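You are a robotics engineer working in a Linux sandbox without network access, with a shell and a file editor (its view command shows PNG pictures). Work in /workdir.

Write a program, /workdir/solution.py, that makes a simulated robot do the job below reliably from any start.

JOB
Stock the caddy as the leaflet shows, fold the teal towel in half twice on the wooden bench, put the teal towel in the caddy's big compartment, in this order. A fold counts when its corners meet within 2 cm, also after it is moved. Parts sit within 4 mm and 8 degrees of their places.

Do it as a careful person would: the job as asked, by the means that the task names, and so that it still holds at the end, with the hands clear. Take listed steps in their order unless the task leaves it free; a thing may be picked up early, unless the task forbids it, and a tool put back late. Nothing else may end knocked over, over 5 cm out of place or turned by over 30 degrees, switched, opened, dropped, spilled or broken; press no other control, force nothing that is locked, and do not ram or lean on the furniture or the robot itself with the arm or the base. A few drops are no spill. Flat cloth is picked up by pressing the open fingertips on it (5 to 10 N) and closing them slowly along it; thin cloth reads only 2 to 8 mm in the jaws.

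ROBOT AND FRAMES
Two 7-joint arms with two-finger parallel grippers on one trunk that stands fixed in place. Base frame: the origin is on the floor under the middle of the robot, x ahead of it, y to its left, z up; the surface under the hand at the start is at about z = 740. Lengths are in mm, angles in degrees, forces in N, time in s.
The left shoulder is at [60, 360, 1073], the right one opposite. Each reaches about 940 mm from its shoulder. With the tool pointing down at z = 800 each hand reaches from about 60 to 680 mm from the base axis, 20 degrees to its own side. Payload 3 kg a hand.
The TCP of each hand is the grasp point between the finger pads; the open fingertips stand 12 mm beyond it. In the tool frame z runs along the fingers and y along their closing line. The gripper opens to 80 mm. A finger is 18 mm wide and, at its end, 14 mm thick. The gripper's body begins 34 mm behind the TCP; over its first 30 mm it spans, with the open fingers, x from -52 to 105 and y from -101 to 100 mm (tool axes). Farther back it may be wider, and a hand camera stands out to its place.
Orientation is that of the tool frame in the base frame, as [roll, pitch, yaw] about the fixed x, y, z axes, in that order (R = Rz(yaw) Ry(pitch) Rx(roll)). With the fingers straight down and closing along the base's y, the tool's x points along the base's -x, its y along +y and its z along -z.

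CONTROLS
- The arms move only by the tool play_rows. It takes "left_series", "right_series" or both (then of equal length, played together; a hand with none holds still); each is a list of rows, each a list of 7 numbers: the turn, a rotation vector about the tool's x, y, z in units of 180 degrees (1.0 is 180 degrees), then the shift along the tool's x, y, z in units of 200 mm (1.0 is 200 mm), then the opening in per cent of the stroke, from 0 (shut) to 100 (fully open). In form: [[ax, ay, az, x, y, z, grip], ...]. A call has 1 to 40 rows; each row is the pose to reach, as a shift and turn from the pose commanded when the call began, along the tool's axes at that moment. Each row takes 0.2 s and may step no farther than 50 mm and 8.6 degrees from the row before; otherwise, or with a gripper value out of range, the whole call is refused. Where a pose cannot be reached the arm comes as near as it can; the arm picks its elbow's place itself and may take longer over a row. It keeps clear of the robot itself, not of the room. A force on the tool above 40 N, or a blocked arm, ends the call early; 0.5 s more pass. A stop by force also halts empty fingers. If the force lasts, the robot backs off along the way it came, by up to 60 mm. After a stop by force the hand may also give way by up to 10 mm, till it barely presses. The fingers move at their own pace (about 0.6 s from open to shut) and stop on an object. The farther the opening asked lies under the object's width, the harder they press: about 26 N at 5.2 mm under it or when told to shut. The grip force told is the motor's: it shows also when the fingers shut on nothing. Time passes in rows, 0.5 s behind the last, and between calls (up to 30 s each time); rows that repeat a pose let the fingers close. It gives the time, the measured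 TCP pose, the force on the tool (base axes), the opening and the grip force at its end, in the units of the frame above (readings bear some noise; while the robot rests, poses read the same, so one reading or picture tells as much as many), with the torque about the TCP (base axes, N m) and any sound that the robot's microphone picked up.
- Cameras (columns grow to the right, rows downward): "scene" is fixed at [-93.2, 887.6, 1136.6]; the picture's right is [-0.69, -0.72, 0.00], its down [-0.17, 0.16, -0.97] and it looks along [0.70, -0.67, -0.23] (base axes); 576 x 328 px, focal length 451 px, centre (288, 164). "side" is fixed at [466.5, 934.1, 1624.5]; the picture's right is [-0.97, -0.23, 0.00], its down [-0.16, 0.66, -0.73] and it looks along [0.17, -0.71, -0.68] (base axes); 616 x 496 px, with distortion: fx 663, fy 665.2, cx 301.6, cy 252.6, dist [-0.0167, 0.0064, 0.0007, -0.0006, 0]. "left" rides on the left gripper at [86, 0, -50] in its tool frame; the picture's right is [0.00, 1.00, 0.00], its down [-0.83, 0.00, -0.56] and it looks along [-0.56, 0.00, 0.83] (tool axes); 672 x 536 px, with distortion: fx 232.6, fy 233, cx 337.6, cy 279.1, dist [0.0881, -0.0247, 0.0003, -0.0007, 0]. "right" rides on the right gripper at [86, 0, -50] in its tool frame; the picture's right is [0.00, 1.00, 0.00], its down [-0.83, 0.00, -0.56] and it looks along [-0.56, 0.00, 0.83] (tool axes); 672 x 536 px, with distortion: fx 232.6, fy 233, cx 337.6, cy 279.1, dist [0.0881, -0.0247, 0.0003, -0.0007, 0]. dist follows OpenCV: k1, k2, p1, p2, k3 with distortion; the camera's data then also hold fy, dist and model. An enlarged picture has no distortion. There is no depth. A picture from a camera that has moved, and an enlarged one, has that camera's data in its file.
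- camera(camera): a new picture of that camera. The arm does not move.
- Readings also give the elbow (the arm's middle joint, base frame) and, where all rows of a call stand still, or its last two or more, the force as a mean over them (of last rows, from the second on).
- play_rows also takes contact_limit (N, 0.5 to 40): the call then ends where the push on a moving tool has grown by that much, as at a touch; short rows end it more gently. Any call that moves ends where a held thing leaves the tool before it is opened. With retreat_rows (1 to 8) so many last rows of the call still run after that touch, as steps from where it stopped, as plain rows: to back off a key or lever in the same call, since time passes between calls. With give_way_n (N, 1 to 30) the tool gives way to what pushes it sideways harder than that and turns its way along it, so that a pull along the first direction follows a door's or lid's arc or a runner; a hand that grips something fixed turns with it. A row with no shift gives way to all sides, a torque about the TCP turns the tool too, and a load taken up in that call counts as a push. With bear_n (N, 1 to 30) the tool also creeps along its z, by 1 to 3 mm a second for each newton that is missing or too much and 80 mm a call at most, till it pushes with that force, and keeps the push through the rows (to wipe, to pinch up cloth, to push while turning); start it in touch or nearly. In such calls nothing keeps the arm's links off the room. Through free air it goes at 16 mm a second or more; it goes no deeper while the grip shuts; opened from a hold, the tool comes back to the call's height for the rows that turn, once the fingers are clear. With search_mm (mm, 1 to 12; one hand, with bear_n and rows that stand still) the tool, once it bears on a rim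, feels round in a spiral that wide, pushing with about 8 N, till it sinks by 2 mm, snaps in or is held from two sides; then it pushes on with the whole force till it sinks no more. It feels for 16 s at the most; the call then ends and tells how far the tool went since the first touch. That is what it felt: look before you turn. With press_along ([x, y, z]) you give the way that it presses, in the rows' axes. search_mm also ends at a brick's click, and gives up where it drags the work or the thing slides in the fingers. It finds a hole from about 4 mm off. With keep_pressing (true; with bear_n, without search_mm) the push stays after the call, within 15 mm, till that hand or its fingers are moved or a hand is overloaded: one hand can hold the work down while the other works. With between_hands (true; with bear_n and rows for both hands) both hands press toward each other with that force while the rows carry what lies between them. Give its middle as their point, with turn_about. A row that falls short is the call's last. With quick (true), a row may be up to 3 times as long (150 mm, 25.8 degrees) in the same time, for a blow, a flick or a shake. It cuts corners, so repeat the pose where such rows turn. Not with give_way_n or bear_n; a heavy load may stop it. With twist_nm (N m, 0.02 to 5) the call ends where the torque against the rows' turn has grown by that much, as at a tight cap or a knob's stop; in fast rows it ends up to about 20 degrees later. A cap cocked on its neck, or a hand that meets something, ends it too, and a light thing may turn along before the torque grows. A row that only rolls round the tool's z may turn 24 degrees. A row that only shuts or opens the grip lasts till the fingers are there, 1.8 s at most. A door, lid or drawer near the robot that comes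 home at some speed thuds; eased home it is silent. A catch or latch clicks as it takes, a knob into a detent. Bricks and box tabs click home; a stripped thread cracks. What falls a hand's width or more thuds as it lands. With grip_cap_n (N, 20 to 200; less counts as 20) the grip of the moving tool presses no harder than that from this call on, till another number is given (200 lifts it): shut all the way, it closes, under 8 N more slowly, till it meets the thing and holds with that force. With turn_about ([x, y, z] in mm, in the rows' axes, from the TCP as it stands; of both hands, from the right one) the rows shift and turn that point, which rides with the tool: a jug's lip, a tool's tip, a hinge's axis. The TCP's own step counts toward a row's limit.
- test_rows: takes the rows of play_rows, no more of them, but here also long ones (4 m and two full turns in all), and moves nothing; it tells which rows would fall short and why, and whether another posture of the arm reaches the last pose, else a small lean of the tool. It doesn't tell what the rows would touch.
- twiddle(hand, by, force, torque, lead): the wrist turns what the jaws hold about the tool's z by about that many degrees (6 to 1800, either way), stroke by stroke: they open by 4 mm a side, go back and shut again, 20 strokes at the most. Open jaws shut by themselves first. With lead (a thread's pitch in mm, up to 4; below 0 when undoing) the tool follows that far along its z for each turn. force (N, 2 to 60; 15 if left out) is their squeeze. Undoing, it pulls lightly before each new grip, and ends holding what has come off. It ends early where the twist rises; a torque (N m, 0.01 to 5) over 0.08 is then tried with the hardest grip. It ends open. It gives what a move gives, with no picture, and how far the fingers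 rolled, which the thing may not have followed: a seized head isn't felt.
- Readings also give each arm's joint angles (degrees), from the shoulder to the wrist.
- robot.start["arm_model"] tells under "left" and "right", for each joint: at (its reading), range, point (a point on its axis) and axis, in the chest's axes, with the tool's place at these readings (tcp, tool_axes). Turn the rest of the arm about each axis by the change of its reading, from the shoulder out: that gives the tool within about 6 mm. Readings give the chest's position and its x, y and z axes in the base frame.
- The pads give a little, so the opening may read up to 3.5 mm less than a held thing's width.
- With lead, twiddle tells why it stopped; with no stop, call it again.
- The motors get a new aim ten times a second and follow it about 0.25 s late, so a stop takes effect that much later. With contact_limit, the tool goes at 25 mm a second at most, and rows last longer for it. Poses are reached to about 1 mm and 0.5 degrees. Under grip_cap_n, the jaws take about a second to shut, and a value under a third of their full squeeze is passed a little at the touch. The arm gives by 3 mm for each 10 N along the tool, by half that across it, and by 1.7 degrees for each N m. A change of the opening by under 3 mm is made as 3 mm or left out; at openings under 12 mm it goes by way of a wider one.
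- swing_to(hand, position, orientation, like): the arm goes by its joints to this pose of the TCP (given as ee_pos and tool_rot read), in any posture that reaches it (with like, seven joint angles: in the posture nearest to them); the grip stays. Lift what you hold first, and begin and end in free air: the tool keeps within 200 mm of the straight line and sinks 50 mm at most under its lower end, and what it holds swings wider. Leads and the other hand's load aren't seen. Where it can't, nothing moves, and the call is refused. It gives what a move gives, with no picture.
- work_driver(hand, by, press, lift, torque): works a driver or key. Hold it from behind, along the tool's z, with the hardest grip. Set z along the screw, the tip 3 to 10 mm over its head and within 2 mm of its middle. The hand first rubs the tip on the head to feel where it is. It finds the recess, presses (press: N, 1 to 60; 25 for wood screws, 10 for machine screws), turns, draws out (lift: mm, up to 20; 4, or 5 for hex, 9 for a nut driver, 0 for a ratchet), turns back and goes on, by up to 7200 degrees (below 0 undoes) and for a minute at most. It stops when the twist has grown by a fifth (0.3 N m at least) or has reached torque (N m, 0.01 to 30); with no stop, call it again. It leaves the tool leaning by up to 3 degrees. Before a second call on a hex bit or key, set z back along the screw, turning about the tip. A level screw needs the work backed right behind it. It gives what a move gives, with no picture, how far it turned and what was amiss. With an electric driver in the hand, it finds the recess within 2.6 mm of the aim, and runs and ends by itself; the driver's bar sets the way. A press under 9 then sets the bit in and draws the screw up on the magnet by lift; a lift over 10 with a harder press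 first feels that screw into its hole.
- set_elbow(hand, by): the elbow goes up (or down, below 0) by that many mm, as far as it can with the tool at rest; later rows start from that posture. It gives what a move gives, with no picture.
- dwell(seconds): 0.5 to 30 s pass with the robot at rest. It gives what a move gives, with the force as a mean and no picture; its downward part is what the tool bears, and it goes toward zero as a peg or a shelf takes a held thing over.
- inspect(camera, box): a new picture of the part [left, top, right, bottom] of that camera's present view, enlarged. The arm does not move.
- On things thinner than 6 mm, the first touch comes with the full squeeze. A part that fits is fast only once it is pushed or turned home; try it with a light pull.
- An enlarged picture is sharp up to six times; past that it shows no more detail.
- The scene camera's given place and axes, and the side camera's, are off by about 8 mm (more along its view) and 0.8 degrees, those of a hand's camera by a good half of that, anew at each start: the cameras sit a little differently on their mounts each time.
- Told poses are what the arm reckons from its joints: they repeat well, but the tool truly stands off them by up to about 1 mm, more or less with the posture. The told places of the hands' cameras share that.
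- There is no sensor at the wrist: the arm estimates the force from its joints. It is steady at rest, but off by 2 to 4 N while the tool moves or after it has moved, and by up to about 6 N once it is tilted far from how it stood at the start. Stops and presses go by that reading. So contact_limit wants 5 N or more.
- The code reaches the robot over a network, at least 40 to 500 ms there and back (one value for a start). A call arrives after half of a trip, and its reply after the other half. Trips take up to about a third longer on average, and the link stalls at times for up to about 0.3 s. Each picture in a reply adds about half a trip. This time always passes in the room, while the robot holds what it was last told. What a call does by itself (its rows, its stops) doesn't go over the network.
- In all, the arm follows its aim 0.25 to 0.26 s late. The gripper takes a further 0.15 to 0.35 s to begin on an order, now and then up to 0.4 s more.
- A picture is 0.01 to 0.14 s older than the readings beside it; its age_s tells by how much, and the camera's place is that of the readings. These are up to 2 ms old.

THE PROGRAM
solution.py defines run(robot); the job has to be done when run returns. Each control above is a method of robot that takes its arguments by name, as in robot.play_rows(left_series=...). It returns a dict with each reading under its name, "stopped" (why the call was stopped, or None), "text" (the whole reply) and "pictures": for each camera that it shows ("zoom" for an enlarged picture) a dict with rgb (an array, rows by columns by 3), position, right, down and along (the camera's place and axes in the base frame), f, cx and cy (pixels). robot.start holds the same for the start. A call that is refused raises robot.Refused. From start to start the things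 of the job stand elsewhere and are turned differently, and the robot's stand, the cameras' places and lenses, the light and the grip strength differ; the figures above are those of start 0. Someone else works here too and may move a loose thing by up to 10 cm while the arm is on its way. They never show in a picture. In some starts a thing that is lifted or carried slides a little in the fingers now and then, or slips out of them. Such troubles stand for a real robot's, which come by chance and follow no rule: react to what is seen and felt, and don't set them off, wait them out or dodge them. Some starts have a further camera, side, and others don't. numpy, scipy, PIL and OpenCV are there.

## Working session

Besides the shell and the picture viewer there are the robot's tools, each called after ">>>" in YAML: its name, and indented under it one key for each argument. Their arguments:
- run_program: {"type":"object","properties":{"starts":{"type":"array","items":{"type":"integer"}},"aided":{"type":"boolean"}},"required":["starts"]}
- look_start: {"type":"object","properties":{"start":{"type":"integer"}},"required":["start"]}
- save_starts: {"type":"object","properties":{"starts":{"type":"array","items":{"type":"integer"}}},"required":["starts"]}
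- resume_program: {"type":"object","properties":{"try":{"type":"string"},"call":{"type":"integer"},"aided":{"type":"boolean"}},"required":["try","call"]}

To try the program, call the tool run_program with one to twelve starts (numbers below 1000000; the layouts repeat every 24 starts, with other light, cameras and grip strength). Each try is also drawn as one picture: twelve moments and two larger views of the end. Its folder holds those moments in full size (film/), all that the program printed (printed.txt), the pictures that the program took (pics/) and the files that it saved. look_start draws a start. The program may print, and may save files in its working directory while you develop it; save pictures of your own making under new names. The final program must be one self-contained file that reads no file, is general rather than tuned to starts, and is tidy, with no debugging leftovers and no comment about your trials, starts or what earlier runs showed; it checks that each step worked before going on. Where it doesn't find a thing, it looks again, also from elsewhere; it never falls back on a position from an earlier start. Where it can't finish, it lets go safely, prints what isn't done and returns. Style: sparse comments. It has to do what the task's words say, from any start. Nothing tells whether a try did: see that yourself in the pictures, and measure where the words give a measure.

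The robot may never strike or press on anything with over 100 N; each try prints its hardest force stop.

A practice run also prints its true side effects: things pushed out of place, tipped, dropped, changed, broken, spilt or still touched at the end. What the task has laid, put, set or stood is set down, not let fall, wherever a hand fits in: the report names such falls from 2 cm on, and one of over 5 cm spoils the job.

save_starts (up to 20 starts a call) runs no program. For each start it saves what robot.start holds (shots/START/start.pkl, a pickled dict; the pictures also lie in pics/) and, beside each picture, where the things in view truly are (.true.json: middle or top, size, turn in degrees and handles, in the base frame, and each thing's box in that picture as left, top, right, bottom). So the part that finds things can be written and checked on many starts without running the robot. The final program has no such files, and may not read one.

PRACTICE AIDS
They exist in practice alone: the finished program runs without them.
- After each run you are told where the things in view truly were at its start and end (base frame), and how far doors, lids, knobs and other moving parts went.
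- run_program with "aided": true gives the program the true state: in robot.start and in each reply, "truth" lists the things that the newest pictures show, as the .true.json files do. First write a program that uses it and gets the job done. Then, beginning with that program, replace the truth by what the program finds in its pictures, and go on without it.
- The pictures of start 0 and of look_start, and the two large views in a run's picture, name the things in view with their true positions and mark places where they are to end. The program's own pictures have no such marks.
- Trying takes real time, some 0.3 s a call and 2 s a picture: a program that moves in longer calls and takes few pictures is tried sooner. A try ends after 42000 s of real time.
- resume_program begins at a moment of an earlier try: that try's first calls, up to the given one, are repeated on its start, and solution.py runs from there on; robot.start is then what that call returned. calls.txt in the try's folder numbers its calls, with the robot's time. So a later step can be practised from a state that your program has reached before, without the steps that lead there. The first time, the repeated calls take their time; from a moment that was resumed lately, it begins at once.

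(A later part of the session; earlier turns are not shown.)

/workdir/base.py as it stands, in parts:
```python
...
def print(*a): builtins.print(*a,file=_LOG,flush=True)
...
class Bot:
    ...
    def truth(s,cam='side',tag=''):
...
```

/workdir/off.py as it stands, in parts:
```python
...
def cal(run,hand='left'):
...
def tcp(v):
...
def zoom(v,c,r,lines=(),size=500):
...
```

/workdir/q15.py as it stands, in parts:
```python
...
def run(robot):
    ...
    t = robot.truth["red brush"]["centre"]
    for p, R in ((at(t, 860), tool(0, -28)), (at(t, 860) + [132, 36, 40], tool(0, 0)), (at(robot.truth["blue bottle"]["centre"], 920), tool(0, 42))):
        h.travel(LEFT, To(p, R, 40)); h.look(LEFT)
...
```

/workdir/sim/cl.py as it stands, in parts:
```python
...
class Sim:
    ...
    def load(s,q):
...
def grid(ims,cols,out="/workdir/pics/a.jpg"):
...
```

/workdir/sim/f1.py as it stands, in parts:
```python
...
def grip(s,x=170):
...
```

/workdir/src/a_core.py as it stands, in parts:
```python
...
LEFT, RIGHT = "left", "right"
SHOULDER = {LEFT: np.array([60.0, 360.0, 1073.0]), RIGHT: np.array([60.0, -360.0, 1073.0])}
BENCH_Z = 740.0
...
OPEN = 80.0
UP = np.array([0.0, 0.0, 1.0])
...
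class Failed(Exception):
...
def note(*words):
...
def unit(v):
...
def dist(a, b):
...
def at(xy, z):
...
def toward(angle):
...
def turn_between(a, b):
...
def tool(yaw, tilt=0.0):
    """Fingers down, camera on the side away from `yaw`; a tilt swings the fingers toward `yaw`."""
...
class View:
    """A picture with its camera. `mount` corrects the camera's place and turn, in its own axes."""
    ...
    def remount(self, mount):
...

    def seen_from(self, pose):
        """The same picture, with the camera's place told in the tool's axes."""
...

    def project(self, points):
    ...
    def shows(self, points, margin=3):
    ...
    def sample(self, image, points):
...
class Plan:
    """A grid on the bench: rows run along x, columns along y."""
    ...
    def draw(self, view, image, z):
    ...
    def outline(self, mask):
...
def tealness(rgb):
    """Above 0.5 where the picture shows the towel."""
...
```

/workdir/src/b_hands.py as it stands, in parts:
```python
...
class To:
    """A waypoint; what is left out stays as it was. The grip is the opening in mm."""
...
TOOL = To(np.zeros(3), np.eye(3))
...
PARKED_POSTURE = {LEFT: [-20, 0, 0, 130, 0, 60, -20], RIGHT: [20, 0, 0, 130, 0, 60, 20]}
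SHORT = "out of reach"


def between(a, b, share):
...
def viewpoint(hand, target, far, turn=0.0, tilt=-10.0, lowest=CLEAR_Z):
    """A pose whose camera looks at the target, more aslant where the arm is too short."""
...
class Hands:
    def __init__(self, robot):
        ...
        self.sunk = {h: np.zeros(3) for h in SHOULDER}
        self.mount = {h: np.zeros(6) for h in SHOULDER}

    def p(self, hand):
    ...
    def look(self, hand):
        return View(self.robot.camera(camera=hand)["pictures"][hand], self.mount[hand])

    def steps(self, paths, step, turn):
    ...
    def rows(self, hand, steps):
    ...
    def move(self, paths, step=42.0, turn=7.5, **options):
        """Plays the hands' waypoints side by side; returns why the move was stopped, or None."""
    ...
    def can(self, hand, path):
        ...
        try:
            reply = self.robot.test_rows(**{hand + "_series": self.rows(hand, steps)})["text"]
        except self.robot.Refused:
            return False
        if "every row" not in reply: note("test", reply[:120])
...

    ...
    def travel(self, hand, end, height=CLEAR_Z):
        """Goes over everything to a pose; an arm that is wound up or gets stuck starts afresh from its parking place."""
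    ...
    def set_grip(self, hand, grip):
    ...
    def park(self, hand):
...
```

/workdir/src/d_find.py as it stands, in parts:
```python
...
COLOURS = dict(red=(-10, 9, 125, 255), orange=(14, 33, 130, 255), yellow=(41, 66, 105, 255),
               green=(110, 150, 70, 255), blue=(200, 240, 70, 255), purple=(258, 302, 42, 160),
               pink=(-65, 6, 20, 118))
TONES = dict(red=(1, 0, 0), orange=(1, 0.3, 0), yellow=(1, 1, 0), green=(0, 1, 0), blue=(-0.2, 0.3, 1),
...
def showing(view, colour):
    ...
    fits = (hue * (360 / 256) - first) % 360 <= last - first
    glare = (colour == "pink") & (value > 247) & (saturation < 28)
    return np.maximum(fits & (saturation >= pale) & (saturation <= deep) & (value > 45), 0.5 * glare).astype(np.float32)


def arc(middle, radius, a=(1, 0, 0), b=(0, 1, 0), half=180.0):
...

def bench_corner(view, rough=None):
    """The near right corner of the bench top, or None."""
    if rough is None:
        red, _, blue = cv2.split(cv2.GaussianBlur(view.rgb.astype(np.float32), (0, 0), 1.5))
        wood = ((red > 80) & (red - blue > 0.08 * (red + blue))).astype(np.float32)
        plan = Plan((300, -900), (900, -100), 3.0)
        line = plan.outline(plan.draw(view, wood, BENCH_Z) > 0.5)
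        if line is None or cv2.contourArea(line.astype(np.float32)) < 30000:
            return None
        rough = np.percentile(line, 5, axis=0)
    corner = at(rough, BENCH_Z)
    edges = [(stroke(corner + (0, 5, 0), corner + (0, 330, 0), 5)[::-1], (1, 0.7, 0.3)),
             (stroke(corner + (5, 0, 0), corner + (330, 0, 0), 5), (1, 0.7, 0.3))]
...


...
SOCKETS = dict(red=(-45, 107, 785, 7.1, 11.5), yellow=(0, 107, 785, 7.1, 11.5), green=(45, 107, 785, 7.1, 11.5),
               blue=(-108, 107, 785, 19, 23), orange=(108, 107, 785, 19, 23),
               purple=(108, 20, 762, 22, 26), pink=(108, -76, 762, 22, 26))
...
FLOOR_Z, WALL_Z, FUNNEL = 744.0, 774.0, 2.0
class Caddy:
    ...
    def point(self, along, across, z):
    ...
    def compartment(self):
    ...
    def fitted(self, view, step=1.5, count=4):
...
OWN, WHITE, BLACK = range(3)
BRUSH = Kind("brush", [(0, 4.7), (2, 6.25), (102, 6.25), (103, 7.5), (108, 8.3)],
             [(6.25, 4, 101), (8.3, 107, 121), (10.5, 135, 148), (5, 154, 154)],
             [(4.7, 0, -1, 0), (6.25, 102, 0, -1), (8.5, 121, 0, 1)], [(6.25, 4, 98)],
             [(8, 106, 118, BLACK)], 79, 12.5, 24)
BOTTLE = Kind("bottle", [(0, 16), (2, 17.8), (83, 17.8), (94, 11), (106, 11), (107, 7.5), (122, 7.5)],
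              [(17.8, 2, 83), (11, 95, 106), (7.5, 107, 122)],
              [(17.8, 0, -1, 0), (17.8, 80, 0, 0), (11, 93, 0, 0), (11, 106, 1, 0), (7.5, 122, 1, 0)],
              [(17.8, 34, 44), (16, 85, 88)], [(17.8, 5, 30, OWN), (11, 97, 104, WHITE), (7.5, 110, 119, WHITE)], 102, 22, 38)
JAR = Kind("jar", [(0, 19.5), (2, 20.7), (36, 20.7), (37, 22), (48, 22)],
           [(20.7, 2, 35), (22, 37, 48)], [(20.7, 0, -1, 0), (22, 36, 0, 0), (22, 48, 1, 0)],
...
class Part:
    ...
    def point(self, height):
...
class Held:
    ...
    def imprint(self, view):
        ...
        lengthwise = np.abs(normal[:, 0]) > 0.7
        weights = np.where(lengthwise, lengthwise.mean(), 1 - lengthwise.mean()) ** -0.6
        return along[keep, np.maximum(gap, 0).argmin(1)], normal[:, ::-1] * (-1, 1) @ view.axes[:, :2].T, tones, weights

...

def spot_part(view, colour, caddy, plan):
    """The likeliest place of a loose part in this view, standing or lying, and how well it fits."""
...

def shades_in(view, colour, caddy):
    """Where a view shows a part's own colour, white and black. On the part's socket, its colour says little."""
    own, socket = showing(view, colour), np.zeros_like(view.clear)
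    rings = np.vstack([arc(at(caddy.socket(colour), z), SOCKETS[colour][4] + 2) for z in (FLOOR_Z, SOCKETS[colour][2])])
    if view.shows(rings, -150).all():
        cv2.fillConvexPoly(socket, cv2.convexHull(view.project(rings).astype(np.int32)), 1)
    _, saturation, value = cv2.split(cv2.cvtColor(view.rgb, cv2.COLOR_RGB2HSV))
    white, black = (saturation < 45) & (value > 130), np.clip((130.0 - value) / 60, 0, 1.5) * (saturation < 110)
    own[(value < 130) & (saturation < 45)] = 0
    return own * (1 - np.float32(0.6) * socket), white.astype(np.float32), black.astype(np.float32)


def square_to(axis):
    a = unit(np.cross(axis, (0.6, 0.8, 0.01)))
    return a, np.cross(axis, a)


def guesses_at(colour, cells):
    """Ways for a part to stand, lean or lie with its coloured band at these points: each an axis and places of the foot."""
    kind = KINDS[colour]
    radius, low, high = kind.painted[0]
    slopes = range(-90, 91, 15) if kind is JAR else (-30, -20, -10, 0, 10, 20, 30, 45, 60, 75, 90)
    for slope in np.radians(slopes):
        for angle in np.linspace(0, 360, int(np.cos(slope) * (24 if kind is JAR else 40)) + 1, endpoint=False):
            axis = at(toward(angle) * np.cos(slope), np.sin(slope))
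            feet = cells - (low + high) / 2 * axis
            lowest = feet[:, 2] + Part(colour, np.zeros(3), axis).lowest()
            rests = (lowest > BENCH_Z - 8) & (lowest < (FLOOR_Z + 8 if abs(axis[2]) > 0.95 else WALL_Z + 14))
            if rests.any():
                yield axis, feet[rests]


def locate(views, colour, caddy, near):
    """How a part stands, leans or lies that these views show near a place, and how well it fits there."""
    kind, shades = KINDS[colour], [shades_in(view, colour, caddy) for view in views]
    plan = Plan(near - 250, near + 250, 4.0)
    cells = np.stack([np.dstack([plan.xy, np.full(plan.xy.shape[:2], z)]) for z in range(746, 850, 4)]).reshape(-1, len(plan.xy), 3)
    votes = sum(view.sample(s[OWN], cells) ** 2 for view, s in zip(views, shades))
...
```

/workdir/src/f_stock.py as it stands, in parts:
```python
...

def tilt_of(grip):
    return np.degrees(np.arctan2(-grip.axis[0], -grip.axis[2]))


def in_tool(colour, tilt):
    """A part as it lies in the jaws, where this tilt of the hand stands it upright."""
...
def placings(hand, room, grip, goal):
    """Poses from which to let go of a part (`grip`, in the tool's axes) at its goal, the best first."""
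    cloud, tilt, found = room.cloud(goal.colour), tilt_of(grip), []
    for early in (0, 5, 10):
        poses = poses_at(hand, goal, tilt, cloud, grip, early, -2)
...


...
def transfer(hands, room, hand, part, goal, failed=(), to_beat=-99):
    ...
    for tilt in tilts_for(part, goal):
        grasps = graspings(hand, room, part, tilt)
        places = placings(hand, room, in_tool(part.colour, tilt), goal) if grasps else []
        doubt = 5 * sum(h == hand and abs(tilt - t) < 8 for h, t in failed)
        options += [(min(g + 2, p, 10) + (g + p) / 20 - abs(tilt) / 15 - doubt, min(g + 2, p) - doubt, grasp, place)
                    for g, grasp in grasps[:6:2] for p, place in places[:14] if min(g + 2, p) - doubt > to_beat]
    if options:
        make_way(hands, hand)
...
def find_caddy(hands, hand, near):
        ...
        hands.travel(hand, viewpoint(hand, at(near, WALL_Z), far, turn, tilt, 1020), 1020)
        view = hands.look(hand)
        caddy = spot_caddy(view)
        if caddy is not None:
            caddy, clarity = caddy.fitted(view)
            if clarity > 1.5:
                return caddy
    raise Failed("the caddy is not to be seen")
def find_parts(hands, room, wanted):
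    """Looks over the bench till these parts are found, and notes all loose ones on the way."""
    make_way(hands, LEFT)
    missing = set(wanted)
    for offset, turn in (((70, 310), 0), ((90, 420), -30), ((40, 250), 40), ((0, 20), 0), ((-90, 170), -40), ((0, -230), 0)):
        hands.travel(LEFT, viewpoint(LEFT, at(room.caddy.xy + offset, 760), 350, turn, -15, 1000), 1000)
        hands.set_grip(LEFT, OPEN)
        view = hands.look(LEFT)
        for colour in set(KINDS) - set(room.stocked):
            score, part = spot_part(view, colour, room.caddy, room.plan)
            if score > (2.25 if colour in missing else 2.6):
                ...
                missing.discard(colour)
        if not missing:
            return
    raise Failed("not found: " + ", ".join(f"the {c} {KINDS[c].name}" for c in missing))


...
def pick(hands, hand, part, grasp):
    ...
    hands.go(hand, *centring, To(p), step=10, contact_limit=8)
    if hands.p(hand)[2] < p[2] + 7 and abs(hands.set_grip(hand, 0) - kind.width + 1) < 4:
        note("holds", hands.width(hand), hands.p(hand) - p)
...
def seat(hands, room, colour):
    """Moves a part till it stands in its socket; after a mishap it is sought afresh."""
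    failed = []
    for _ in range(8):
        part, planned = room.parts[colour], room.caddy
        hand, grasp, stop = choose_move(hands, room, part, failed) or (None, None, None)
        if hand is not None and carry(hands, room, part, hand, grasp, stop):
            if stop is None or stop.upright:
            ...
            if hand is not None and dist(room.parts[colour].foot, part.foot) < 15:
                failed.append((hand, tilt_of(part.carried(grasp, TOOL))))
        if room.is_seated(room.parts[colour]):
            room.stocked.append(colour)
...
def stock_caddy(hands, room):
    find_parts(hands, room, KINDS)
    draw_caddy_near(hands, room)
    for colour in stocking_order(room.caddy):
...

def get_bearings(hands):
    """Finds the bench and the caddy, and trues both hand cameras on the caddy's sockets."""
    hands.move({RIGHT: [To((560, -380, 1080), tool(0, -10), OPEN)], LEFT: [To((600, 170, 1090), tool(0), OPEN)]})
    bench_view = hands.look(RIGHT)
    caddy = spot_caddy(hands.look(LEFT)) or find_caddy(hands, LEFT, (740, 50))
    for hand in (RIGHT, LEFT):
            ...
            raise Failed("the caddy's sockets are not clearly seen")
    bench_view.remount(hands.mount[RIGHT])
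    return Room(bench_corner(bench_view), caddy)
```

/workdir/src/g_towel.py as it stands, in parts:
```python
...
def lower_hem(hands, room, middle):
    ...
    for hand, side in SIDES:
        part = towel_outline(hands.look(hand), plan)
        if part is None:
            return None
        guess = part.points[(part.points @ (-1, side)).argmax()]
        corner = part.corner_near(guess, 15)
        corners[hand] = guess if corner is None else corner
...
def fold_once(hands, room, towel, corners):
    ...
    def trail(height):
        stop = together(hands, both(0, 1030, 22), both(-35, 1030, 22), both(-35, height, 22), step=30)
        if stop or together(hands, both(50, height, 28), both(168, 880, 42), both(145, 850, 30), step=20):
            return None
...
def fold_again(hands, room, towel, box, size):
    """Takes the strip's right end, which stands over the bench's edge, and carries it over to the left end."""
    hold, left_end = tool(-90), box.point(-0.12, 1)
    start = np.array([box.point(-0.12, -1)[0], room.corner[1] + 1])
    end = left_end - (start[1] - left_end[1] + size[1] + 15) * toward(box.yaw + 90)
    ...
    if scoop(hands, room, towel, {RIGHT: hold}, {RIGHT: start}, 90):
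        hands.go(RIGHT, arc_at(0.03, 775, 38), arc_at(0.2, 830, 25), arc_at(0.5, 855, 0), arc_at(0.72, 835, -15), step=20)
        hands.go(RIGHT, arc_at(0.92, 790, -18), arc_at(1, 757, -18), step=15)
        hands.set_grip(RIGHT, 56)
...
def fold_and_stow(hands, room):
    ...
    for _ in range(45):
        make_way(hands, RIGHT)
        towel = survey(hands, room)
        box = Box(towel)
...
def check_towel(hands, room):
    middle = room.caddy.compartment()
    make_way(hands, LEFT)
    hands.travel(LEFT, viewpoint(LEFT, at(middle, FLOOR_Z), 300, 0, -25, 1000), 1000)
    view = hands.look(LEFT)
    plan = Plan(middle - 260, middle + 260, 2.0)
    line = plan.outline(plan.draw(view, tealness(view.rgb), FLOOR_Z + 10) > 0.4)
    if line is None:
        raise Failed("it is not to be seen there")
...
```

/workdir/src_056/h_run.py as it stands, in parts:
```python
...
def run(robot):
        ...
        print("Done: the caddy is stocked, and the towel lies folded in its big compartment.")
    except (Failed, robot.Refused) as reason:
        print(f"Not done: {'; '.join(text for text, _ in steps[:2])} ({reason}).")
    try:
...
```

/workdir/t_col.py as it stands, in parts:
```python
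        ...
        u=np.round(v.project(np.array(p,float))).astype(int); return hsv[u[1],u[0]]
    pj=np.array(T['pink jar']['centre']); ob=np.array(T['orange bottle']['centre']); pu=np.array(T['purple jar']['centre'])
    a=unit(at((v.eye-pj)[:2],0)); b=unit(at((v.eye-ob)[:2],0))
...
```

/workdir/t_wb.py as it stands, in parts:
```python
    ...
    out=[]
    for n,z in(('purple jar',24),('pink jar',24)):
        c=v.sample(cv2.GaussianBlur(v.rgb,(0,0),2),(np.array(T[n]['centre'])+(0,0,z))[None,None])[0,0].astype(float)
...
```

```bash
cd /workdir && cp -r src src_058 && python3 - <<'EOF'
import re
def sub(f, a, b, n=1):
    s = open(f).read(); assert s.count(a) >= 1, (f, a); open(f, 'w').write(s.replace(a, b) if n == 0 else s.replace(a, b, n))
A,B,D,F,G,H = ['src/'+x for x in ('a_core.py','b_hands.py','d_find.py','f_stock.py','g_towel.py','h_run.py')]
sub(A, '''    def seen_from(self, pose):''', '''    def balance(self, gains):
        """Takes out a colour cast; glare stays white."""
        rgb = self.rgb.astype(np.float32)
        share = np.clip((245 - rgb.min(2, keepdims=True)) / 25, 0, 1)
        self.rgb = np.clip(rgb * (1 + (gains - 1) * share) + 0.5, 0, 255).astype(np.uint8)
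        return self

    def seen_from(self, pose):''')
sub(B, '''SHORT = "out of reach"
''', '''SHORT = "out of reach"
FINGER_GREY = np.array([1.015, 1.005, 0.98])
''')
sub(B, '''        self.mount = {h: np.zeros(6) for h in SHOULDER}
''', '''        self.mount, self.gains = {h: np.zeros(6) for h in SHOULDER}, {}
''')
sub(B, '''        return View(self.robot.camera(camera=hand)["pictures"][hand], self.mount[hand])
''', '''        """A picture from the hand's camera. The grey fingers in its first one tell the camera's colour cast."""
        view = View(self.robot.camera(camera=hand)["pictures"][hand], self.mount[hand])
        if hand not in self.gains:
            spots = [(11, side * (self.width(hand) / 2 + y), z) for side, y, z in product((1, -1), (12, 14, 16), range(-30, -19, 2))]
            grey = np.median(view.seen_from(self.now(hand)).sample(view.rgb, np.array([spots]))[0], axis=0) + 1
            self.gains[hand] = np.clip(FINGER_GREY * grey.mean() / grey, 0.8, 1.25)
        return view.balance(self.gains[hand])
''')
sub(B, '''        try:
            reply = self.robot.test_rows(**{hand + "_series": self.rows(hand, steps)})["text"]
''', '''        rows = np.array(self.rows(hand, steps))
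        for before, turn in zip(rows[:, :3], rows[1:, :3]):
            # past half a turn, the rotation vectors have to run on without a jump
            turn[:] = min(turn, turn - 2 * unit(turn), key=lambda way: dist(way, before))
        try:
            reply = self.robot.test_rows(**{hand + "_series": rows.tolist()})["text"]
''')
sub(D, '''def bench_corner(view, rough=None):
    """The near right corner of the bench top, or None."""
    if rough is None:
        red, _, blue = cv2.split(cv2.GaussianBlur(view.rgb.astype(np.float32), (0, 0), 1.5))
        wood = ((red > 80) & (red - blue > 0.08 * (red + blue))).astype(np.float32)
        plan = Plan((300, -900), (900, -100), 3.0)
        line = plan.outline(plan.draw(view, wood, BENCH_Z) > 0.5)
        if line is None or cv2.contourArea(line.astype(np.float32)) < 30000:
            return None
        rough = np.percentile(line, 5, axis=0)
    corner = at(rough, BENCH_Z)
''', '''def bench_corner(view, warmth):
    """The near right corner of the bench top, whose red is at least so much above its blue; or None."""
    red, _, blue = cv2.split(cv2.GaussianBlur(view.rgb.astype(np.float32), (0, 0), 1.5))
    wood = ((red > 80) & (red - blue > warmth * (red + blue))).astype(np.float32)
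    plan = Plan((300, -900), (900, -100), 3.0)
    line = plan.outline(plan.draw(view, wood, BENCH_Z) > 0.5)
    if line is None or cv2.contourArea(line.astype(np.float32)) < 30000:
        return None
    corner = at(np.percentile(line, 5, axis=0), BENCH_Z)
''')
sub(D, '''        weights = np.where(lengthwise, lengthwise.mean(), 1 - lengthwise.mean()) ** -0.6
''', '''        weights = (np.where(lengthwise, lengthwise.sum(), (~lengthwise).sum()) / max(len(u), 1)) ** -0.6
''')
sub(F, '''        grasps = graspings(hand, room, part, tilt)
        places = placings(hand, room, in_tool(part.colour, tilt), goal) if grasps else []
        doubt = 5 * sum(h == hand and abs(tilt - t) < 8 for h, t in failed)
        options += [(min(g + 2, p, 10) + (g + p) / 20 - abs(tilt) / 15 - doubt, min(g + 2, p) - doubt, grasp, place)
                    for g, grasp in grasps[:6:2] for p, place in places[:14] if min(g + 2, p) - doubt > to_beat]
''', '''        grasps = [(g, 6 * sum(h == hand and turn_between(R, grasp.R) < 28 for h, R in failed), grasp)
                  for g, grasp in graspings(hand, room, part, tilt)]
        grasps.sort(key=lambda g: g[1] - g[0])
        places = placings(hand, room, in_tool(part.colour, tilt), goal) if grasps else []
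        options += [(min(g + 2, p, 10) + (g + p) / 20 - abs(tilt) / 15 - doubt, min(g + 2, p) - doubt, grasp, place)
                    for g, doubt, grasp in grasps[:6:2] for p, place in places[:14] if min(g + 2, p) - doubt > to_beat]
''')
sub(F, '''def tilt_of(grip):
    return np.degrees(np.arctan2(-grip.axis[0], -grip.axis[2]))


''', '')
sub(F, '''    cloud, tilt, found = room.cloud(goal.colour), tilt_of(grip), []
''', '''    cloud, tilt, found = room.cloud(goal.colour), np.degrees(np.arctan2(-grip.axis[0], -grip.axis[2])), []
''')
sub(F, '''    """Looks over the bench till these parts are found, and notes all loose ones on the way."""''',
 '''    """Looks over the bench for these parts, and notes all loose ones on the way; returns those not found."""''')
sub(F, '''        if not missing:
            return
    raise Failed("not found: " + ", ".join(f"the {c} {KINDS[c].name}" for c in missing))
''', '''        if not missing:
            break
    return missing
''')
sub(F, '''    if hands.p(hand)[2] < p[2] + 7 and abs(hands.set_grip(hand, 0) - kind.width + 1) < 4:''',
       '''    if hands.p(hand)[2] < p[2] + 9 and -3 < hands.set_grip(hand, 0) - kind.width < 1.4:''')
sub(F, '''    failed = []
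    for _ in range(8):
        part, planned = room.parts[colour], room.caddy
        hand, grasp, stop = choose_move(hands, room, part, failed) or (None, None, None)
''', '''    failed, blocked = [], 0
    for _ in range(8):
        part, planned = room.parts[colour], room.caddy
        hand, grasp, stop = choose_move(hands, room, part, failed) or (None, None, None)
        blocked += hand is None
        if blocked > 2:
            break
''')
sub(F, '''                failed.append((hand, tilt_of(part.carried(grasp, TOOL))))
''', '''                failed.append((hand, grasp.R))
''')
sub(F, '''            make_way(hands, LEFT)
            room.caddy = find_caddy(hands, LEFT, room.caddy.xy)
            find_parts(hands, room, [])
''', '''            for arm in SHOULDER if hand is None else ():
                hands.park(arm)
            make_way(hands, LEFT)
            room.caddy = find_caddy(hands, LEFT, room.caddy.xy)
            find_parts(hands, room, [])
''')
sub(F, '''    find_parts(hands, room, KINDS)
    draw_caddy_near''', '''    for colour in find_parts(hands, room, KINDS):
        room.parts[colour] = search(hands, room, colour, room.caddy.xy + (60, 300))
    draw_caddy_near''')
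sub(F, '''def get_bearings(hands):
    """Finds the bench and the caddy, and trues both hand cameras on the caddy's sockets."""
    hands.move({RIGHT: [To((560, -380, 1080), tool(0, -10), OPEN)], LEFT: [To((600, 170, 1090), tool(0), OPEN)]})
    bench_view = hands.look(RIGHT)
''', '''def find_bench(hands):
    for p, tilt in (((560, -380, 1080), -10), ((600, -460, 1060), -20), ((500, -430, 1100), 0)):
        hands.travel(RIGHT, To(p, tool(0, tilt)), 1020)
        view = hands.look(RIGHT)
        for warmth in (0.08, 0.14, 0.04):
            corner = bench_corner(view, warmth)
            if corner is not None:
                return corner
    raise Failed("the bench's corner is not to be seen")


def get_bearings(hands):
    """Finds the bench and the caddy, and trues both hand cameras on the caddy's sockets."""
    hands.move({RIGHT: [To((560, -380, 1080), tool(0, -10), OPEN)], LEFT: [To((600, 170, 1090), tool(0), OPEN)]})
''')
sub(F, '''    bench_view.remount(hands.mount[RIGHT])
    return Room(bench_corner(bench_view), caddy)''', '''    make_way(hands, RIGHT)
    return Room(find_bench(hands), caddy)''')
# towel
sub(G, '''        part = towel_outline(hands.look(hand), plan)
        if part is None:
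            return None
        guess = part.points[(part.points @ (-1, side)).argmax()]
''', '''        view = hands.look(hand)
        part = towel_outline(view, plan)
        guess = None if part is None else part.points[(part.points @ (-1, side)).argmax()]
        if guess is None or not view.shows(at(guess, BENCH_Z + 2), 12):
            return None
''')
sub(G, 'both(168, 880, 42), both(145, 850, 30), step=20)', 'both(168, 880, 42), both(118, 838, 27), step=20)')
sub(G, 'box.point(-0.12, 1)', 'box.point(-0.06, 1)'); sub(G, 'box.point(-0.12, -1)', 'box.point(-0.06, -1)')
sub(G, 'arc_at(0.5, 855, 0), arc_at(0.72, 835, -15)', 'arc_at(0.5, 863, 0), arc_at(0.72, 846, -15)')
sub(G, 'arc_at(0.92, 790, -18)', 'arc_at(0.92, 797, -18)')
sub(G, '''    middle = room.caddy.compartment()
    make_way(hands, LEFT)
    hands.travel(LEFT, viewpoint(LEFT, at(middle, FLOOR_Z), 300, 0, -25, 1000), 1000)
    view = hands.look(LEFT)
    plan = Plan(middle - 260, middle + 260, 2.0)
    line = plan.outline(plan.draw(view, tealness(view.rgb), FLOOR_Z + 10) > 0.4)
''', '''    make_way(hands, LEFT)
    hands.travel(LEFT, viewpoint(LEFT, at(room.caddy.compartment(), FLOOR_Z), 300, 0, -25, 1000), 1000)
    view = hands.look(LEFT)
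    room.caddy = room.caddy.fitted(view, 2.5, 6)[0]
    middle = room.caddy.compartment()
    plan = Plan(middle - 260, middle + 260, 2.0)
    line = plan.outline(plan.draw(view, tealness(view.rgb), WALL_Z) > 0.4)
''')
sub(H, '    except (Failed, robot.Refused) as reason:\n', '    except Exception as reason:\n        note(__import__("traceback").format_exc())\n')
EOF
cat > t_wb3.py <<'EOF'
exec(open('/workdir/off.py').read())
class Fake(Hands):
    def __init__(s): s.gains={}; s.mount={h:np.zeros(6) for h in SHOULDER}; s.robot=s
    def camera(s,camera):
        d=json.load(open(s.f[:-4]+'.json')); d['rgb']=cv2.imread(s.f)[:,:,::-1]; s.pose=tcp(View(d)); return {'pictures':{camera:d}}
    def width(s,h): return 80
    def now(s,h): return s.pose
for run in sorted(glob.glob('runs/05[168]_*')):
    s=int(run.split('start')[1]); T=truth(s%24); H=Fake()
    H.f=run+'/pics/002_right.png'; v=H.look('right'); b=T['wooden bench']
    c=bench_corner(v,0.08); tc=np.array(b['top'][:2] if 'top' in b else b['centre'][:2])
    fs=sorted(glob.glob(run+'/pics/*_left.png')); out=''
    if len(fs)>6:
        H.f=fs[1]; H.look('left'); m,cad=cal(run[5:]); H.mount['left']=m
        H.f=fs[6]; v=H.look('left'); room=Room(c if c is not None else np.array([520,-500]),cad)
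        out=' '.join('%2d'%(10*spot_part(v,k,cad,room.plan)[0]) for k in KINDS)
    print(s, np.round(H.gains['right'],2), None if c is None else np.round(c-tc), out)
EOF
time python3 t_wb3.py 2>&1 | head -40
```

```text
24 [1.01 0.98 1.  ] [-409. -619.] 32 34 31 28 26 29 31
29 [0.98 1.02 1.  ] [-417. -620.] 33 32 30 30 31 30 29
35 [0.98 0.98 1.04] [-412. -618.] 34 34 31 21 23 28 30
37 [1.   0.98 1.02] [-415. -619.] 35 32 31 25 20 23 30
40 [1.03 0.99 0.98] [-408. -618.] 33 35 32 29 27 28 30
42 [1. 1. 1.] [-413. -622.] 36 32 34 31 31 28 30
44 [1.06 0.98 0.96] [-408. -619.] 34 34 30 28 17  0 30
47 [1. 1. 1.] [-415. -618.] 34 33 32 15 15 29 20
49 [0.99 0.99 1.01] [-409. -618.] 35 36 34 31 23 29 19
50 [1.06 0.99 0.95] [-414. -616.] 32 33 31 29 21 27 28
52 [1.   1.01 1.  ] [-410. -627.] 35 31 31 28 20 27 20
54 [0.96 1.   1.05] [-405. -615.] 31 31 31 28 23 28 30
55 [1. 1. 1.] [-413. -630.] 34 35 32 29 17 29 20
56 [1.03 0.99 0.98] [-411. -621.] 33 33 31 28 21 28 24
57 [1.03 1.   0.97] [-410. -626.] 34 36 32 30 29 28 21
58 [1.07 1.   0.94] [-408. -624.] 33 32 32 30 21 29 30
60 [0.99 1.   1.  ] [-411. -624.] 33 35 31 29 21 28 24
62 [1.   0.98 1.01] [-412. -620.] 34 35 32 30 22 29 20
65 [0.99 1.   1.01] [-412. -627.] 32 29 31 28 29 27 15
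69 [1.02 0.99 0.99] [-405. -618.] 35 35 32 28 20 28 21
74 [1.07 1.01 0.93] [-410. -618.] 35 35 33 31 22 29 19
76 [1.01 1.   1.  ] [-407. -619.] 33 34 31 29 20 28 30
78 [1.05 0.99 0.96] [-406. -620.] 33 33 32 29 22 29 30
80 [1.08 0.99 0.93] [-409. -624.] 32 34 31 30 20 29 30
82 [0.92 0.98 1.12] [-411. -630.] 
84 [1.02 0.99 0.99] [-406. -623.] 32 34 30 29 21 28 32
86 [0.98 0.98 1.05] [-411. -616.] 34 33 31 30 23 29 30
87 [1.   1.01 0.99] [-411. -620.] 33 31 33 29 22 27 20
89 [0.99 1.   1.01] [-411. -616.] 33 29 32 29 20 28 20
91 [1.05 1.01 0.94] [-414. -614.] 33  0 30 31 14 28 22
93 [1.03 1.   0.97] [-408. -632.] 34 36 33 29 20 29 26
95 [1.02 1.   0.98] [-416. -614.] 33 36 31 30 15 29 31
real	3m45.057s
user	3m22.655s
sys	0m16.839s
```

```bash
cd /workdir && python3 - <<'EOF'
def sub(f, a, b):
    s = open(f).read(); assert s.count(a) == 1, (f, a); open(f, 'w').write(s.replace(a, b))
sub('src/a_core.py', '''        """Takes out a colour cast; glare stays white."""
        rgb = self.rgb.astype(np.float32)
        share = np.clip((245 - rgb.min(2, keepdims=True)) / 25, 0, 1)
        self.rgb = np.clip(rgb * (1 + (gains - 1) * share) + 0.5, 0, 255).astype(np.uint8)
''', '''        """Takes out a colour cast; what is blown out stays so."""
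        rgb = self.rgb.astype(np.float32)
        self.rgb = np.clip(np.maximum(rgb * gains, 3 * rgb - 510) + 0.5, 0, 255).astype(np.uint8)
''')
sub('src/d_find.py', 'purple=(258, 302, 42, 160)', 'purple=(256, 308, 42, 160)')
EOF
sed -i "s#for run in sorted(glob.glob('runs/05\[168\]_\*')):#for run in [r for r in sorted(glob.glob('runs/05[168]_*')) if int(r.split('start')[1]) in (44,47,49,52,55,65,74,87,91,95,84,54)]:#" t_wb3.py; time python3 t_wb3.py 2>&1 | head -40
```

```text
44 [1.06 0.98 0.96] [-408. -619.] 35 34 30 28 17 27 30
47 [1. 1. 1.] [-415. -618.] 34 33 32 15 15 29 18
49 [0.99 0.99 1.01] [-409. -618.] 35 35 34 31 23 29 19
52 [1.   1.01 1.  ] [-410. -627.] 35 31 31 28 20 27 20
54 [0.96 1.   1.05] [-405. -615.] 31 31 31 28 23 28 30
55 [1. 1. 1.] [-413. -630.] 34 35 32 29 17 28 20
65 [0.99 1.   1.01] [-412. -627.] 32 29 31 28 29 27 15
74 [1.07 1.01 0.93] [-410. -618.] 35 35 33 31 22 29 19
84 [1.02 0.99 0.99] [-406. -623.] 32 34 30 29 21 28 32
87 [1.   1.01 0.99] [-411. -620.] 33 31 33 29 22 28 21
91 [1.05 1.01 0.94] [-414. -614.] 33 31 30 30 15 29 27
95 [1.02 1.   0.98] [-416. -614.] 33 36 31 30 15 29 31
real	0m40.492s
user	0m39.111s
sys	0m1.380s
```

```bash
cd /workdir && for r in 056_start49 056_start52 056_start55 056_start65 051_start47 058_start74 058_start87 058_start89; do echo -n "$r: "; grep "spotted pink" runs/$r/log.txt | head -5 | awk '{printf "%s@%s ",$5,$1}'; echo -n " orange: "; grep "spotted orange" runs/$r/log.txt | head -5 | awk '{printf "%s@%s ",$5,$1}'; echo; done; grep -m3 -i "spot\|pink" runs/056_start49/log.txt
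```

```text
056_start49: 18.7@24 26.7@27 19.9@30 25.9@33 18.7@36  orange: 20.3@24 15.2@27 19.5@30 0@33 25.9@36 
056_start52: 24.3@24 32.0@27  orange: 19.3@24 28.8@27 
056_start55: 27.6@24 25.7@205 26.3@244  orange: 26.2@24 
056_start65: 27.6@24 29.0@106 17.2@182 16.9@185 22.9@188  orange: 29.5@24 29.1@106 
051_start47: 22.7@24 30.8@42 28.5@45 28.2@48 30.3@51  orange: 28.2@24 29.0@42 30.7@45 29.7@48 31.6@51 
058_start74: 18.6@24 28.1@27 21.1@55 19.2@165 21.5@191  orange: 30.3@24 30.3@27 21.4@55 
058_start87: 21.6@24 20.6@27 18.2@30 30.2@33 21.5@51  orange: 29.5@24 28.3@27 21.3@30 0@33 20.8@51 
058_start89: 26.9@24 27.5@27 25.3@74 25.5@87 25.6@100  orange: 20.8@24 28.7@27 20.4@74 20.5@87 19.1@100 
 24  52.6 spotted yellow 35.8
 24  52.6 spotted orange 20.3
 24  52.6 spotted red 35.4
```

```bash
cd /workdir && cat > t_wb4.py <<'EOF'
exec(open('/workdir/t_wb3.py').read().split('for run in')[0])
for run in ['runs/058_start87','runs/058_start74','runs/056_start65','runs/056_start55']:
    s=int(run.split('start')[1]); T=truth(s%24); H=Fake()
    fs=sorted(glob.glob(run+'/pics/*_left.png')); H.f=fs[1]; H.look('left'); m,cad=cal(run[5:]); H.mount['left']=m; H.f=fs[6]
    print(s,H.gains['left'],m,[l.split()[3] for l in open(run+'/log.txt') if ' mount ' in l][1])
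    room=Room(np.array([520,-500]),cad)
    for g in (H.gains['left'],np.ones(3)):
        H.gains['left']=g; v=H.look('left'); out=[]
        for k in ('orange','pink'):
            sc,p=spot_part(v,k,cad,room.plan); t=T[k+' '+KINDS[k].name]['centre']
            tp=Part(k,at(t,743)); q,cl=tp.settled(v,2.0)
            out.append('%s %.2f off %.0f up %d | true: clar %.2f like %.2f'%(k,sc,dist(p.foot[:2],t[:2]),p.upright,cl,q.likeness(v)))
        print('  ',*out)
EOF
python3 t_wb4.py
```

```text
87 [1.03 1.   0.97] [-0.73  0.17 12.85  0.03 -0.11 -0.42] [-0.7,0.1,12.8,0,-0.1,-0.4]
   orange 2.22 off 25 up 1 | true: clar 1.57 like 1.00 pink 2.54 off 1 up 1 | true: clar 1.58 like 0.59
   orange 2.96 off 2 up 1 | true: clar 1.57 like 0.99 pink 2.19 off 3 up 1 | true: clar 1.57 like 0.69
74 [1.05 1.02 0.94] [ 4.54  2.34 -3.53 -0.01 -0.45  0.31] [4.6,2.4,-3.5,-0,-0.5,0.3]
   orange 2.26 off 19 up 1 | true: clar 1.62 like 1.00 pink 1.53 off 336 up 0 | true: clar 1.62 like 0.42
   orange 3.04 off 3 up 1 | true: clar 1.64 like 1.00 pink 1.88 off 284 up 0 | true: clar 1.62 like 0.46
65 [0.98 1.   1.02] [-1.96 -1.17  2.84  0.46  0.07 -0.12] [-2.1,-1.2,2.9,0.5,0.1,-0.1]
   orange 2.94 off 2 up 1 | true: clar 1.54 like 1.00 pink 1.82 off 446 up 1 | true: clar 1.59 like 0.43
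   orange 2.94 off 2 up 1 | true: clar 1.54 like 1.00 pink 2.76 off 0 up 1 | true: clar 1.59 like 0.79
55 [1.   1.01 0.98] [ -0.63  -0.28 -14.23  -0.01   0.57   0.44] [-0.6,-0.3,-14.2,-0,0.6,0.4]
   orange 1.72 off 45 up 0 | true: clar 1.41 like 0.81 pink 2.05 off 7 up 1 | true: clar 1.72 like 0.71
   orange 1.69 off 36 up 1 | true: clar 1.42 like 0.80 pink 2.30 off 7 up 1 | true: clar 1.72 like 0.73
```

```bash
cd /workdir && cat > t_wb5.py <<'EOF'
exec(open('/workdir/t_wb3.py').read().split('for run in')[0])
V=[]
for run in sorted(glob.glob('runs/05[1678]_*')):
    s=int(run.split('start')[1]); T=truth(s%24); H=Fake()
    fs=sorted(glob.glob(run+'/pics/*_left.png'))
    if len(fs)<8: continue
    H.f=fs[1]; H.look('left'); m,cad=cal(run[5:]); H.mount['left']=m; H.f=fs[6]
    V.append((s,H.look('left'),cad,T))
for s,v,cad,T in V: v.known_slopes={}
pickle.dump([(s,vars(v),vars(cad),T) for s,v,cad,T in V],open('first_views.pkl','wb'))
EOF
python3 t_wb5.py; cat > t_wb6.py <<'EOF'
exec(open('/workdir/off.py').read())
V=[]
for s,v,c,T in pickle.load(open('first_views.pkl','rb')):
    w=View.__new__(View); vars(w).update(v); V.append((s,w,Caddy(c['xy'],c['yaw']),T))
EOF
cat > t_wb7.py <<'EOF'
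exec(open('/workdir/t_wb6.py').read())
ims=[]
for s,v,cad,T in V:
    c=(np.array(T['pink jar']['centre'])+T['orange bottle']['centre']+np.array(T['purple jar']['centre'])+T['blue bottle']['centre'])/4
    im=zoom(v,v.project(c),62,size=170); cv2.putText(im,str(s),(2,12),0,0.45,(0,0,0),1); ims.append(im)
grid(ims,11)
EOF
python3 t_wb7.py
```

```text
(no output)
```

View /workdir/pics/a.jpg

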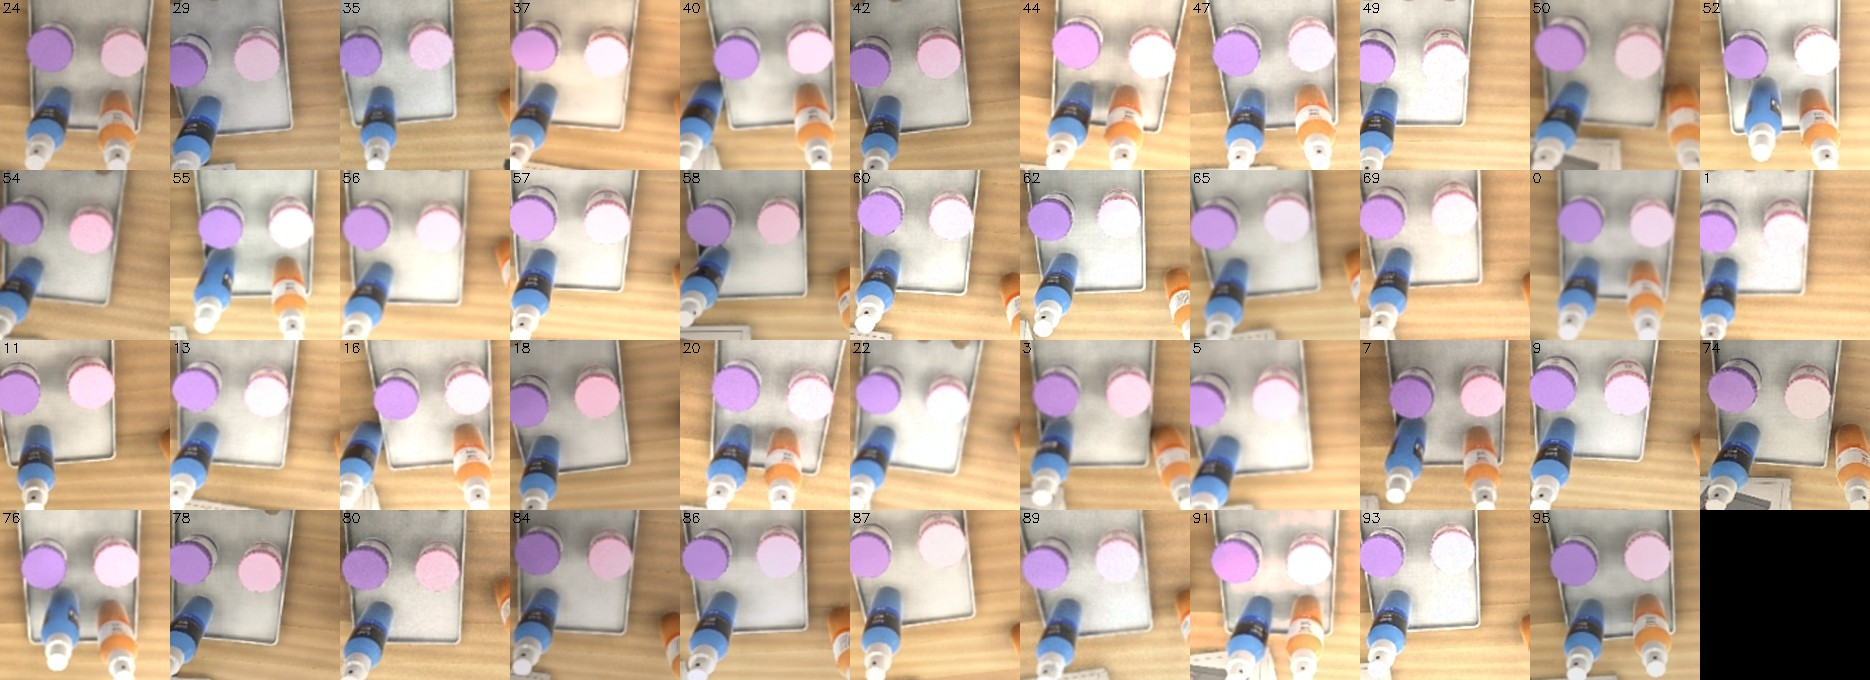

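```bash
cd /workdir && python3 - <<'EOF'
def sub(f, a, b):
    s = open(f).read(); assert s.count(a) == 1, (f, a); open(f, 'w').write(s.replace(a, b))
D='src/d_find.py'
sub(D, '(value > 247) & (saturation < 28)', '(value > 220) & (saturation < 30)')
s=open(D).read()
a=s.index('def spot_part('); b=s.index('def shades_in(')
c=s.index('def square_to(')
new='''def shades_in(view, colour, caddy):
    """Where a view shows a part's own colour, white and black. On the part's socket, its colour says little."""
    own, socket = showing(view, colour), np.zeros_like(view.clear)
    rings = np.vstack([arc(at(caddy.socket(colour), z), SOCKETS[colour][4] + 2) for z in (FLOOR_Z, SOCKETS[colour][2])])
    if view.shows(rings, -150).all():
        cv2.fillConvexPoly(socket, cv2.convexHull(view.project(rings).astype(np.int32)), 1)
    _, saturation, value = cv2.split(cv2.cvtColor(view.rgb, cv2.COLOR_RGB2HSV))
    white, black = (saturation < 45) & (value > 130), np.clip((130.0 - value) / 60, 0, 1.5) * (saturation < 110)
    own[(value < 130) & (saturation < 45)] = 0
    return own * (1 - np.float32(0.6) * socket), white.astype(np.float32), black.astype(np.float32)


def spot_part(view, colour, caddy, plan):
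    """The likeliest place of a loose part in this view, and how well it fits: a brush lying, the others standing."""
    kind, shades = KINDS[colour], shades_in(view, colour, caddy)
    radius, low, high = kind.painted[-1]
    axes, z = ([at(toward(a), 0) for a in range(0, 360, 10)], BENCH_Z + 18) if kind is BRUSH else ([UP], FLOOR_Z - (kind is BOTTLE))
    coloured = plan.draw(view, shades[OWN], z + axes[0][2] * (low + high) / 2) > 0.7
    spots = plan.xy[ndimage.distance_transform_edt(~coloured) * plan.pitch < 0.8 * radius]
    spots = spots[np.linalg.norm(spots - caddy.socket(colour)[:2], axis=1) > 30]
    spots = spots[::len(spots) * len(axes) // 60000 + 1]
    guesses = []
    for axis, tile in product(axes, np.unique(spots // 200, axis=0)):
        feet = np.insert(spots[(spots // 200 == tile).all(1)], 2, z, axis=1) - axis * (1, 1, 0) * (low + high) / 2
        scores = Part(colour, np.median(feet, 0), axis).resemblance(view, shades, feet)
        for _ in range(1 if kind is BRUSH else 2):
            best = scores.argmax()
            guesses.append((scores[best], Part(colour, feet[best], axis)))
            scores[np.linalg.norm(feet - feet[best], axis=1) < 12] = -1
    fits = [part.settled(view, 2.0) for _, part in sorted(guesses, key=lambda g: -g[0])[:4]]
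    fits = [(clarity + float(part.resemblance(view, shades, part.foot[None])[0]), part) for part, clarity in fits]
    score, part = max(fits, key=lambda f: f[0], default=(0, None))
    note("spotted", colour, score * 10)
    return score, part


'''
open(D,'w').write(s[:a]+new+s[c:])
EOF
cat > t_wb8.py <<'EOF'
exec(open('/workdir/t_wb6.py').read())
import time
R={k:[] for k in KINDS}; t0=time.time()
for s,v,cad,T in V:
    room=Room(np.array(T['wooden bench']['top' if 'top' in T['wooden bench'] else 'centre'][:2])-(410,620),cad)
    for k in KINDS:
        sc,p=spot_part(v,k,cad,room.plan); t=T[k+' '+KINDS[k].name]['centre']
        e=dist(p.point(77 if KINDS[k] is BRUSH else 0)[:2],t[:2]) if p else 999
        R[k].append((s,sc,e))
print((time.time()-t0)/len(V))
for k,r in R.items():
    r=np.array(r); ok=r[:,2]<8
    print(k,'ok',ok.sum(),'scores',np.percentile(r[ok,1],(0,10,50)),'bad',[(int(a),round(b,1),int(c)) for a,b,c in r[~ok].tolist()])
EOF
time python3 t_wb8.py
```

```text
1.143463173577952
red ok 43 scores [3.63 3.79 3.95] bad []
yellow ok 43 scores [3.42 3.55 3.98] bad []
green ok 43 scores [3.42 3.59 3.72] bad []
blue ok 43 scores [2.31 2.82 2.95] bad []
orange ok 43 scores [2.36 2.49 2.97] bad []
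purple ok 43 scores [2.55 2.81 2.91] bad []
pink ok 39 scores [2.27 2.54 2.92] bad [(37, 2.9, 72), (44, 3.1, 70), (49, 2.2, 39), (91, 2.8, 71)]
real	0m49.914s
user	0m50.478s
sys	0m1.273s
```

```bash
cd /workdir && cat > t_wb9.py <<'EOF'
exec(open('/workdir/t_wb6.py').read())
def hsv(v,pts):
    c=np.median(v.sample(cv2.GaussianBlur(v.rgb,(0,0),.7),np.array([pts]))[0],0).astype(np.uint8)
    q=cv2.cvtColor(c[None,None],cv2.COLOR_RGB2HSV_FULL)[0,0].astype(int); return (int(q[0]*360/256),int(q[1]),int(q[2]))
out={}
for s,v,cad,T in V:
    for n in ('purple','pink'):
        c=np.array(T[n+' jar']['centre'],float); u=unit((v.eye-c)*(1,1,0))
        out.setdefault(n+' top',[]).append(hsv(v,arc(c+24*UP,10)))
        out.setdefault(n+' side',[]).append(hsv(v,arc(c+18*UP,22,u,np.cross(u,UP),30)))
for k,r in out.items():
    r=np.array(r); r[:,0]=(r[:,0]-100)%360+100
    print(k,' '.join('%d/%d'%(a,b) for a,b,c in r[np.argsort(r[:,0])]), 'minV',r[:,2].min())
EOF
python3 t_wb9.py
```

```text
purple top 268/88 270/87 272/89 272/83 274/83 274/84 274/84 274/82 274/80 275/84 275/84 277/88 277/77 278/82 278/86 278/82 278/81 278/83 278/82 278/86 278/81 278/77 279/80 279/81 279/83 279/84 279/79 281/82 281/88 281/82 281/77 281/78 282/79 282/77 282/72 285/79 286/69 288/71 288/74 288/67 299/66 299/67 300/75 minV 167
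purple side 275/87 282/56 282/48 282/71 284/58 285/44 285/71 286/66 286/64 286/58 286/65 286/49 288/61 288/57 289/69 289/54 289/63 289/59 289/50 291/65 291/60 291/64 291/57 292/56 293/56 293/45 293/67 296/39 296/52 298/36 299/26 299/62 302/46 302/43 302/42 305/24 306/46 306/52 309/40 310/26 315/35 340/49 340/34 minV 104
pink top 180/1 180/1 270/4 270/2 285/13 293/11 299/6 299/10 299/24 299/5 299/21 303/19 305/13 305/11 306/10 312/32 315/24 317/25 319/29 320/6 323/32 326/33 330/4 330/29 330/2 331/39 333/45 334/40 334/47 336/44 336/5 337/39 338/54 340/42 341/42 348/28 360/2 360/13 360/5 378/32 420/1 420/1 420/1 minV 220
pink side 336/62 345/59 345/58 348/51 348/50 348/52 348/64 350/67 350/59 350/57 350/65 350/60 351/68 351/49 352/50 352/69 352/57 352/65 354/40 354/61 354/46 354/51 354/59 354/52 354/52 355/59 355/62 355/50 355/49 355/56 355/47 357/58 357/63 357/65 357/70 358/57 360/57 360/51 361/43 364/49 364/58 365/51 368/76 minV 161
```

```bash
cd /workdir && sed -i 's/purple=(256, 308, 42, 160)/purple=(256, 310, 42, 160)/; s/pink=(-65, 6, 20, 118)/pink=(-45, 9, 20, 118)/; s/(value > 220) & (saturation < 30)/(value > 215) \& (saturation < 36)/' src/d_find.py && cat >> t_wb8.py <<'EOF'
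R={k:[] for k in KINDS}
for s,v,cad,T in V:
    room=Room(np.array(T['wooden bench']['top' if 'top' in T['wooden bench'] else 'centre'][:2])-(410,620),cad); xy=room.plan.xy.copy()
    for k in KINDS:
        t=T[k+' '+KINDS[k].name]['centre']; room.plan.xy=xy.copy()
        room.plan.xy[np.linalg.norm(xy-t[:2],axis=2)<(110 if KINDS[k] is not JAR else 50)]=(0,3000)
        sc,p=spot_part(v,k,cad,room.plan); R[k].append(sc)
for k,r in R.items(): print(k,'false',np.sort(r)[::-1][:5])
EOF
time python3 t_wb8.py; grep -n "ferrule_ahead" src/*.py
```

```text
1.1252464970877005
red ok 43 scores [3.63 3.79 3.95] bad []
yellow ok 43 scores [3.42 3.55 3.98] bad []
green ok 43 scores [3.42 3.59 3.72] bad []
blue ok 43 scores [2.31 2.82 2.95] bad []
orange ok 43 scores [2.36 2.49 2.97] bad []
purple ok 43 scores [2.55 2.81 2.92] bad []
pink ok 42 scores [2.15 2.51 2.79] bad [(9, 2.2, 47)]
red false [2.84 2.67 2.32 2.28 2.24]
yellow false [2.74 2.47 2.43 2.41 2.38]
green false [2.43 2.37 2.22 2.19 2.15]
blue false [1.72 1.7  1.68 1.64 1.63]
orange false [2.13 1.93 1.9  1.9  1.87]
purple false [1.96 1.88 1.86 1.78 1.77]
pink false [2.31 2.3  2.29 2.25 2.23]
src/d_find.py:278:    def ferrule_ahead(self, view):
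real	1m7.713s
user	1m8.848s
sys	0m1.811s
```

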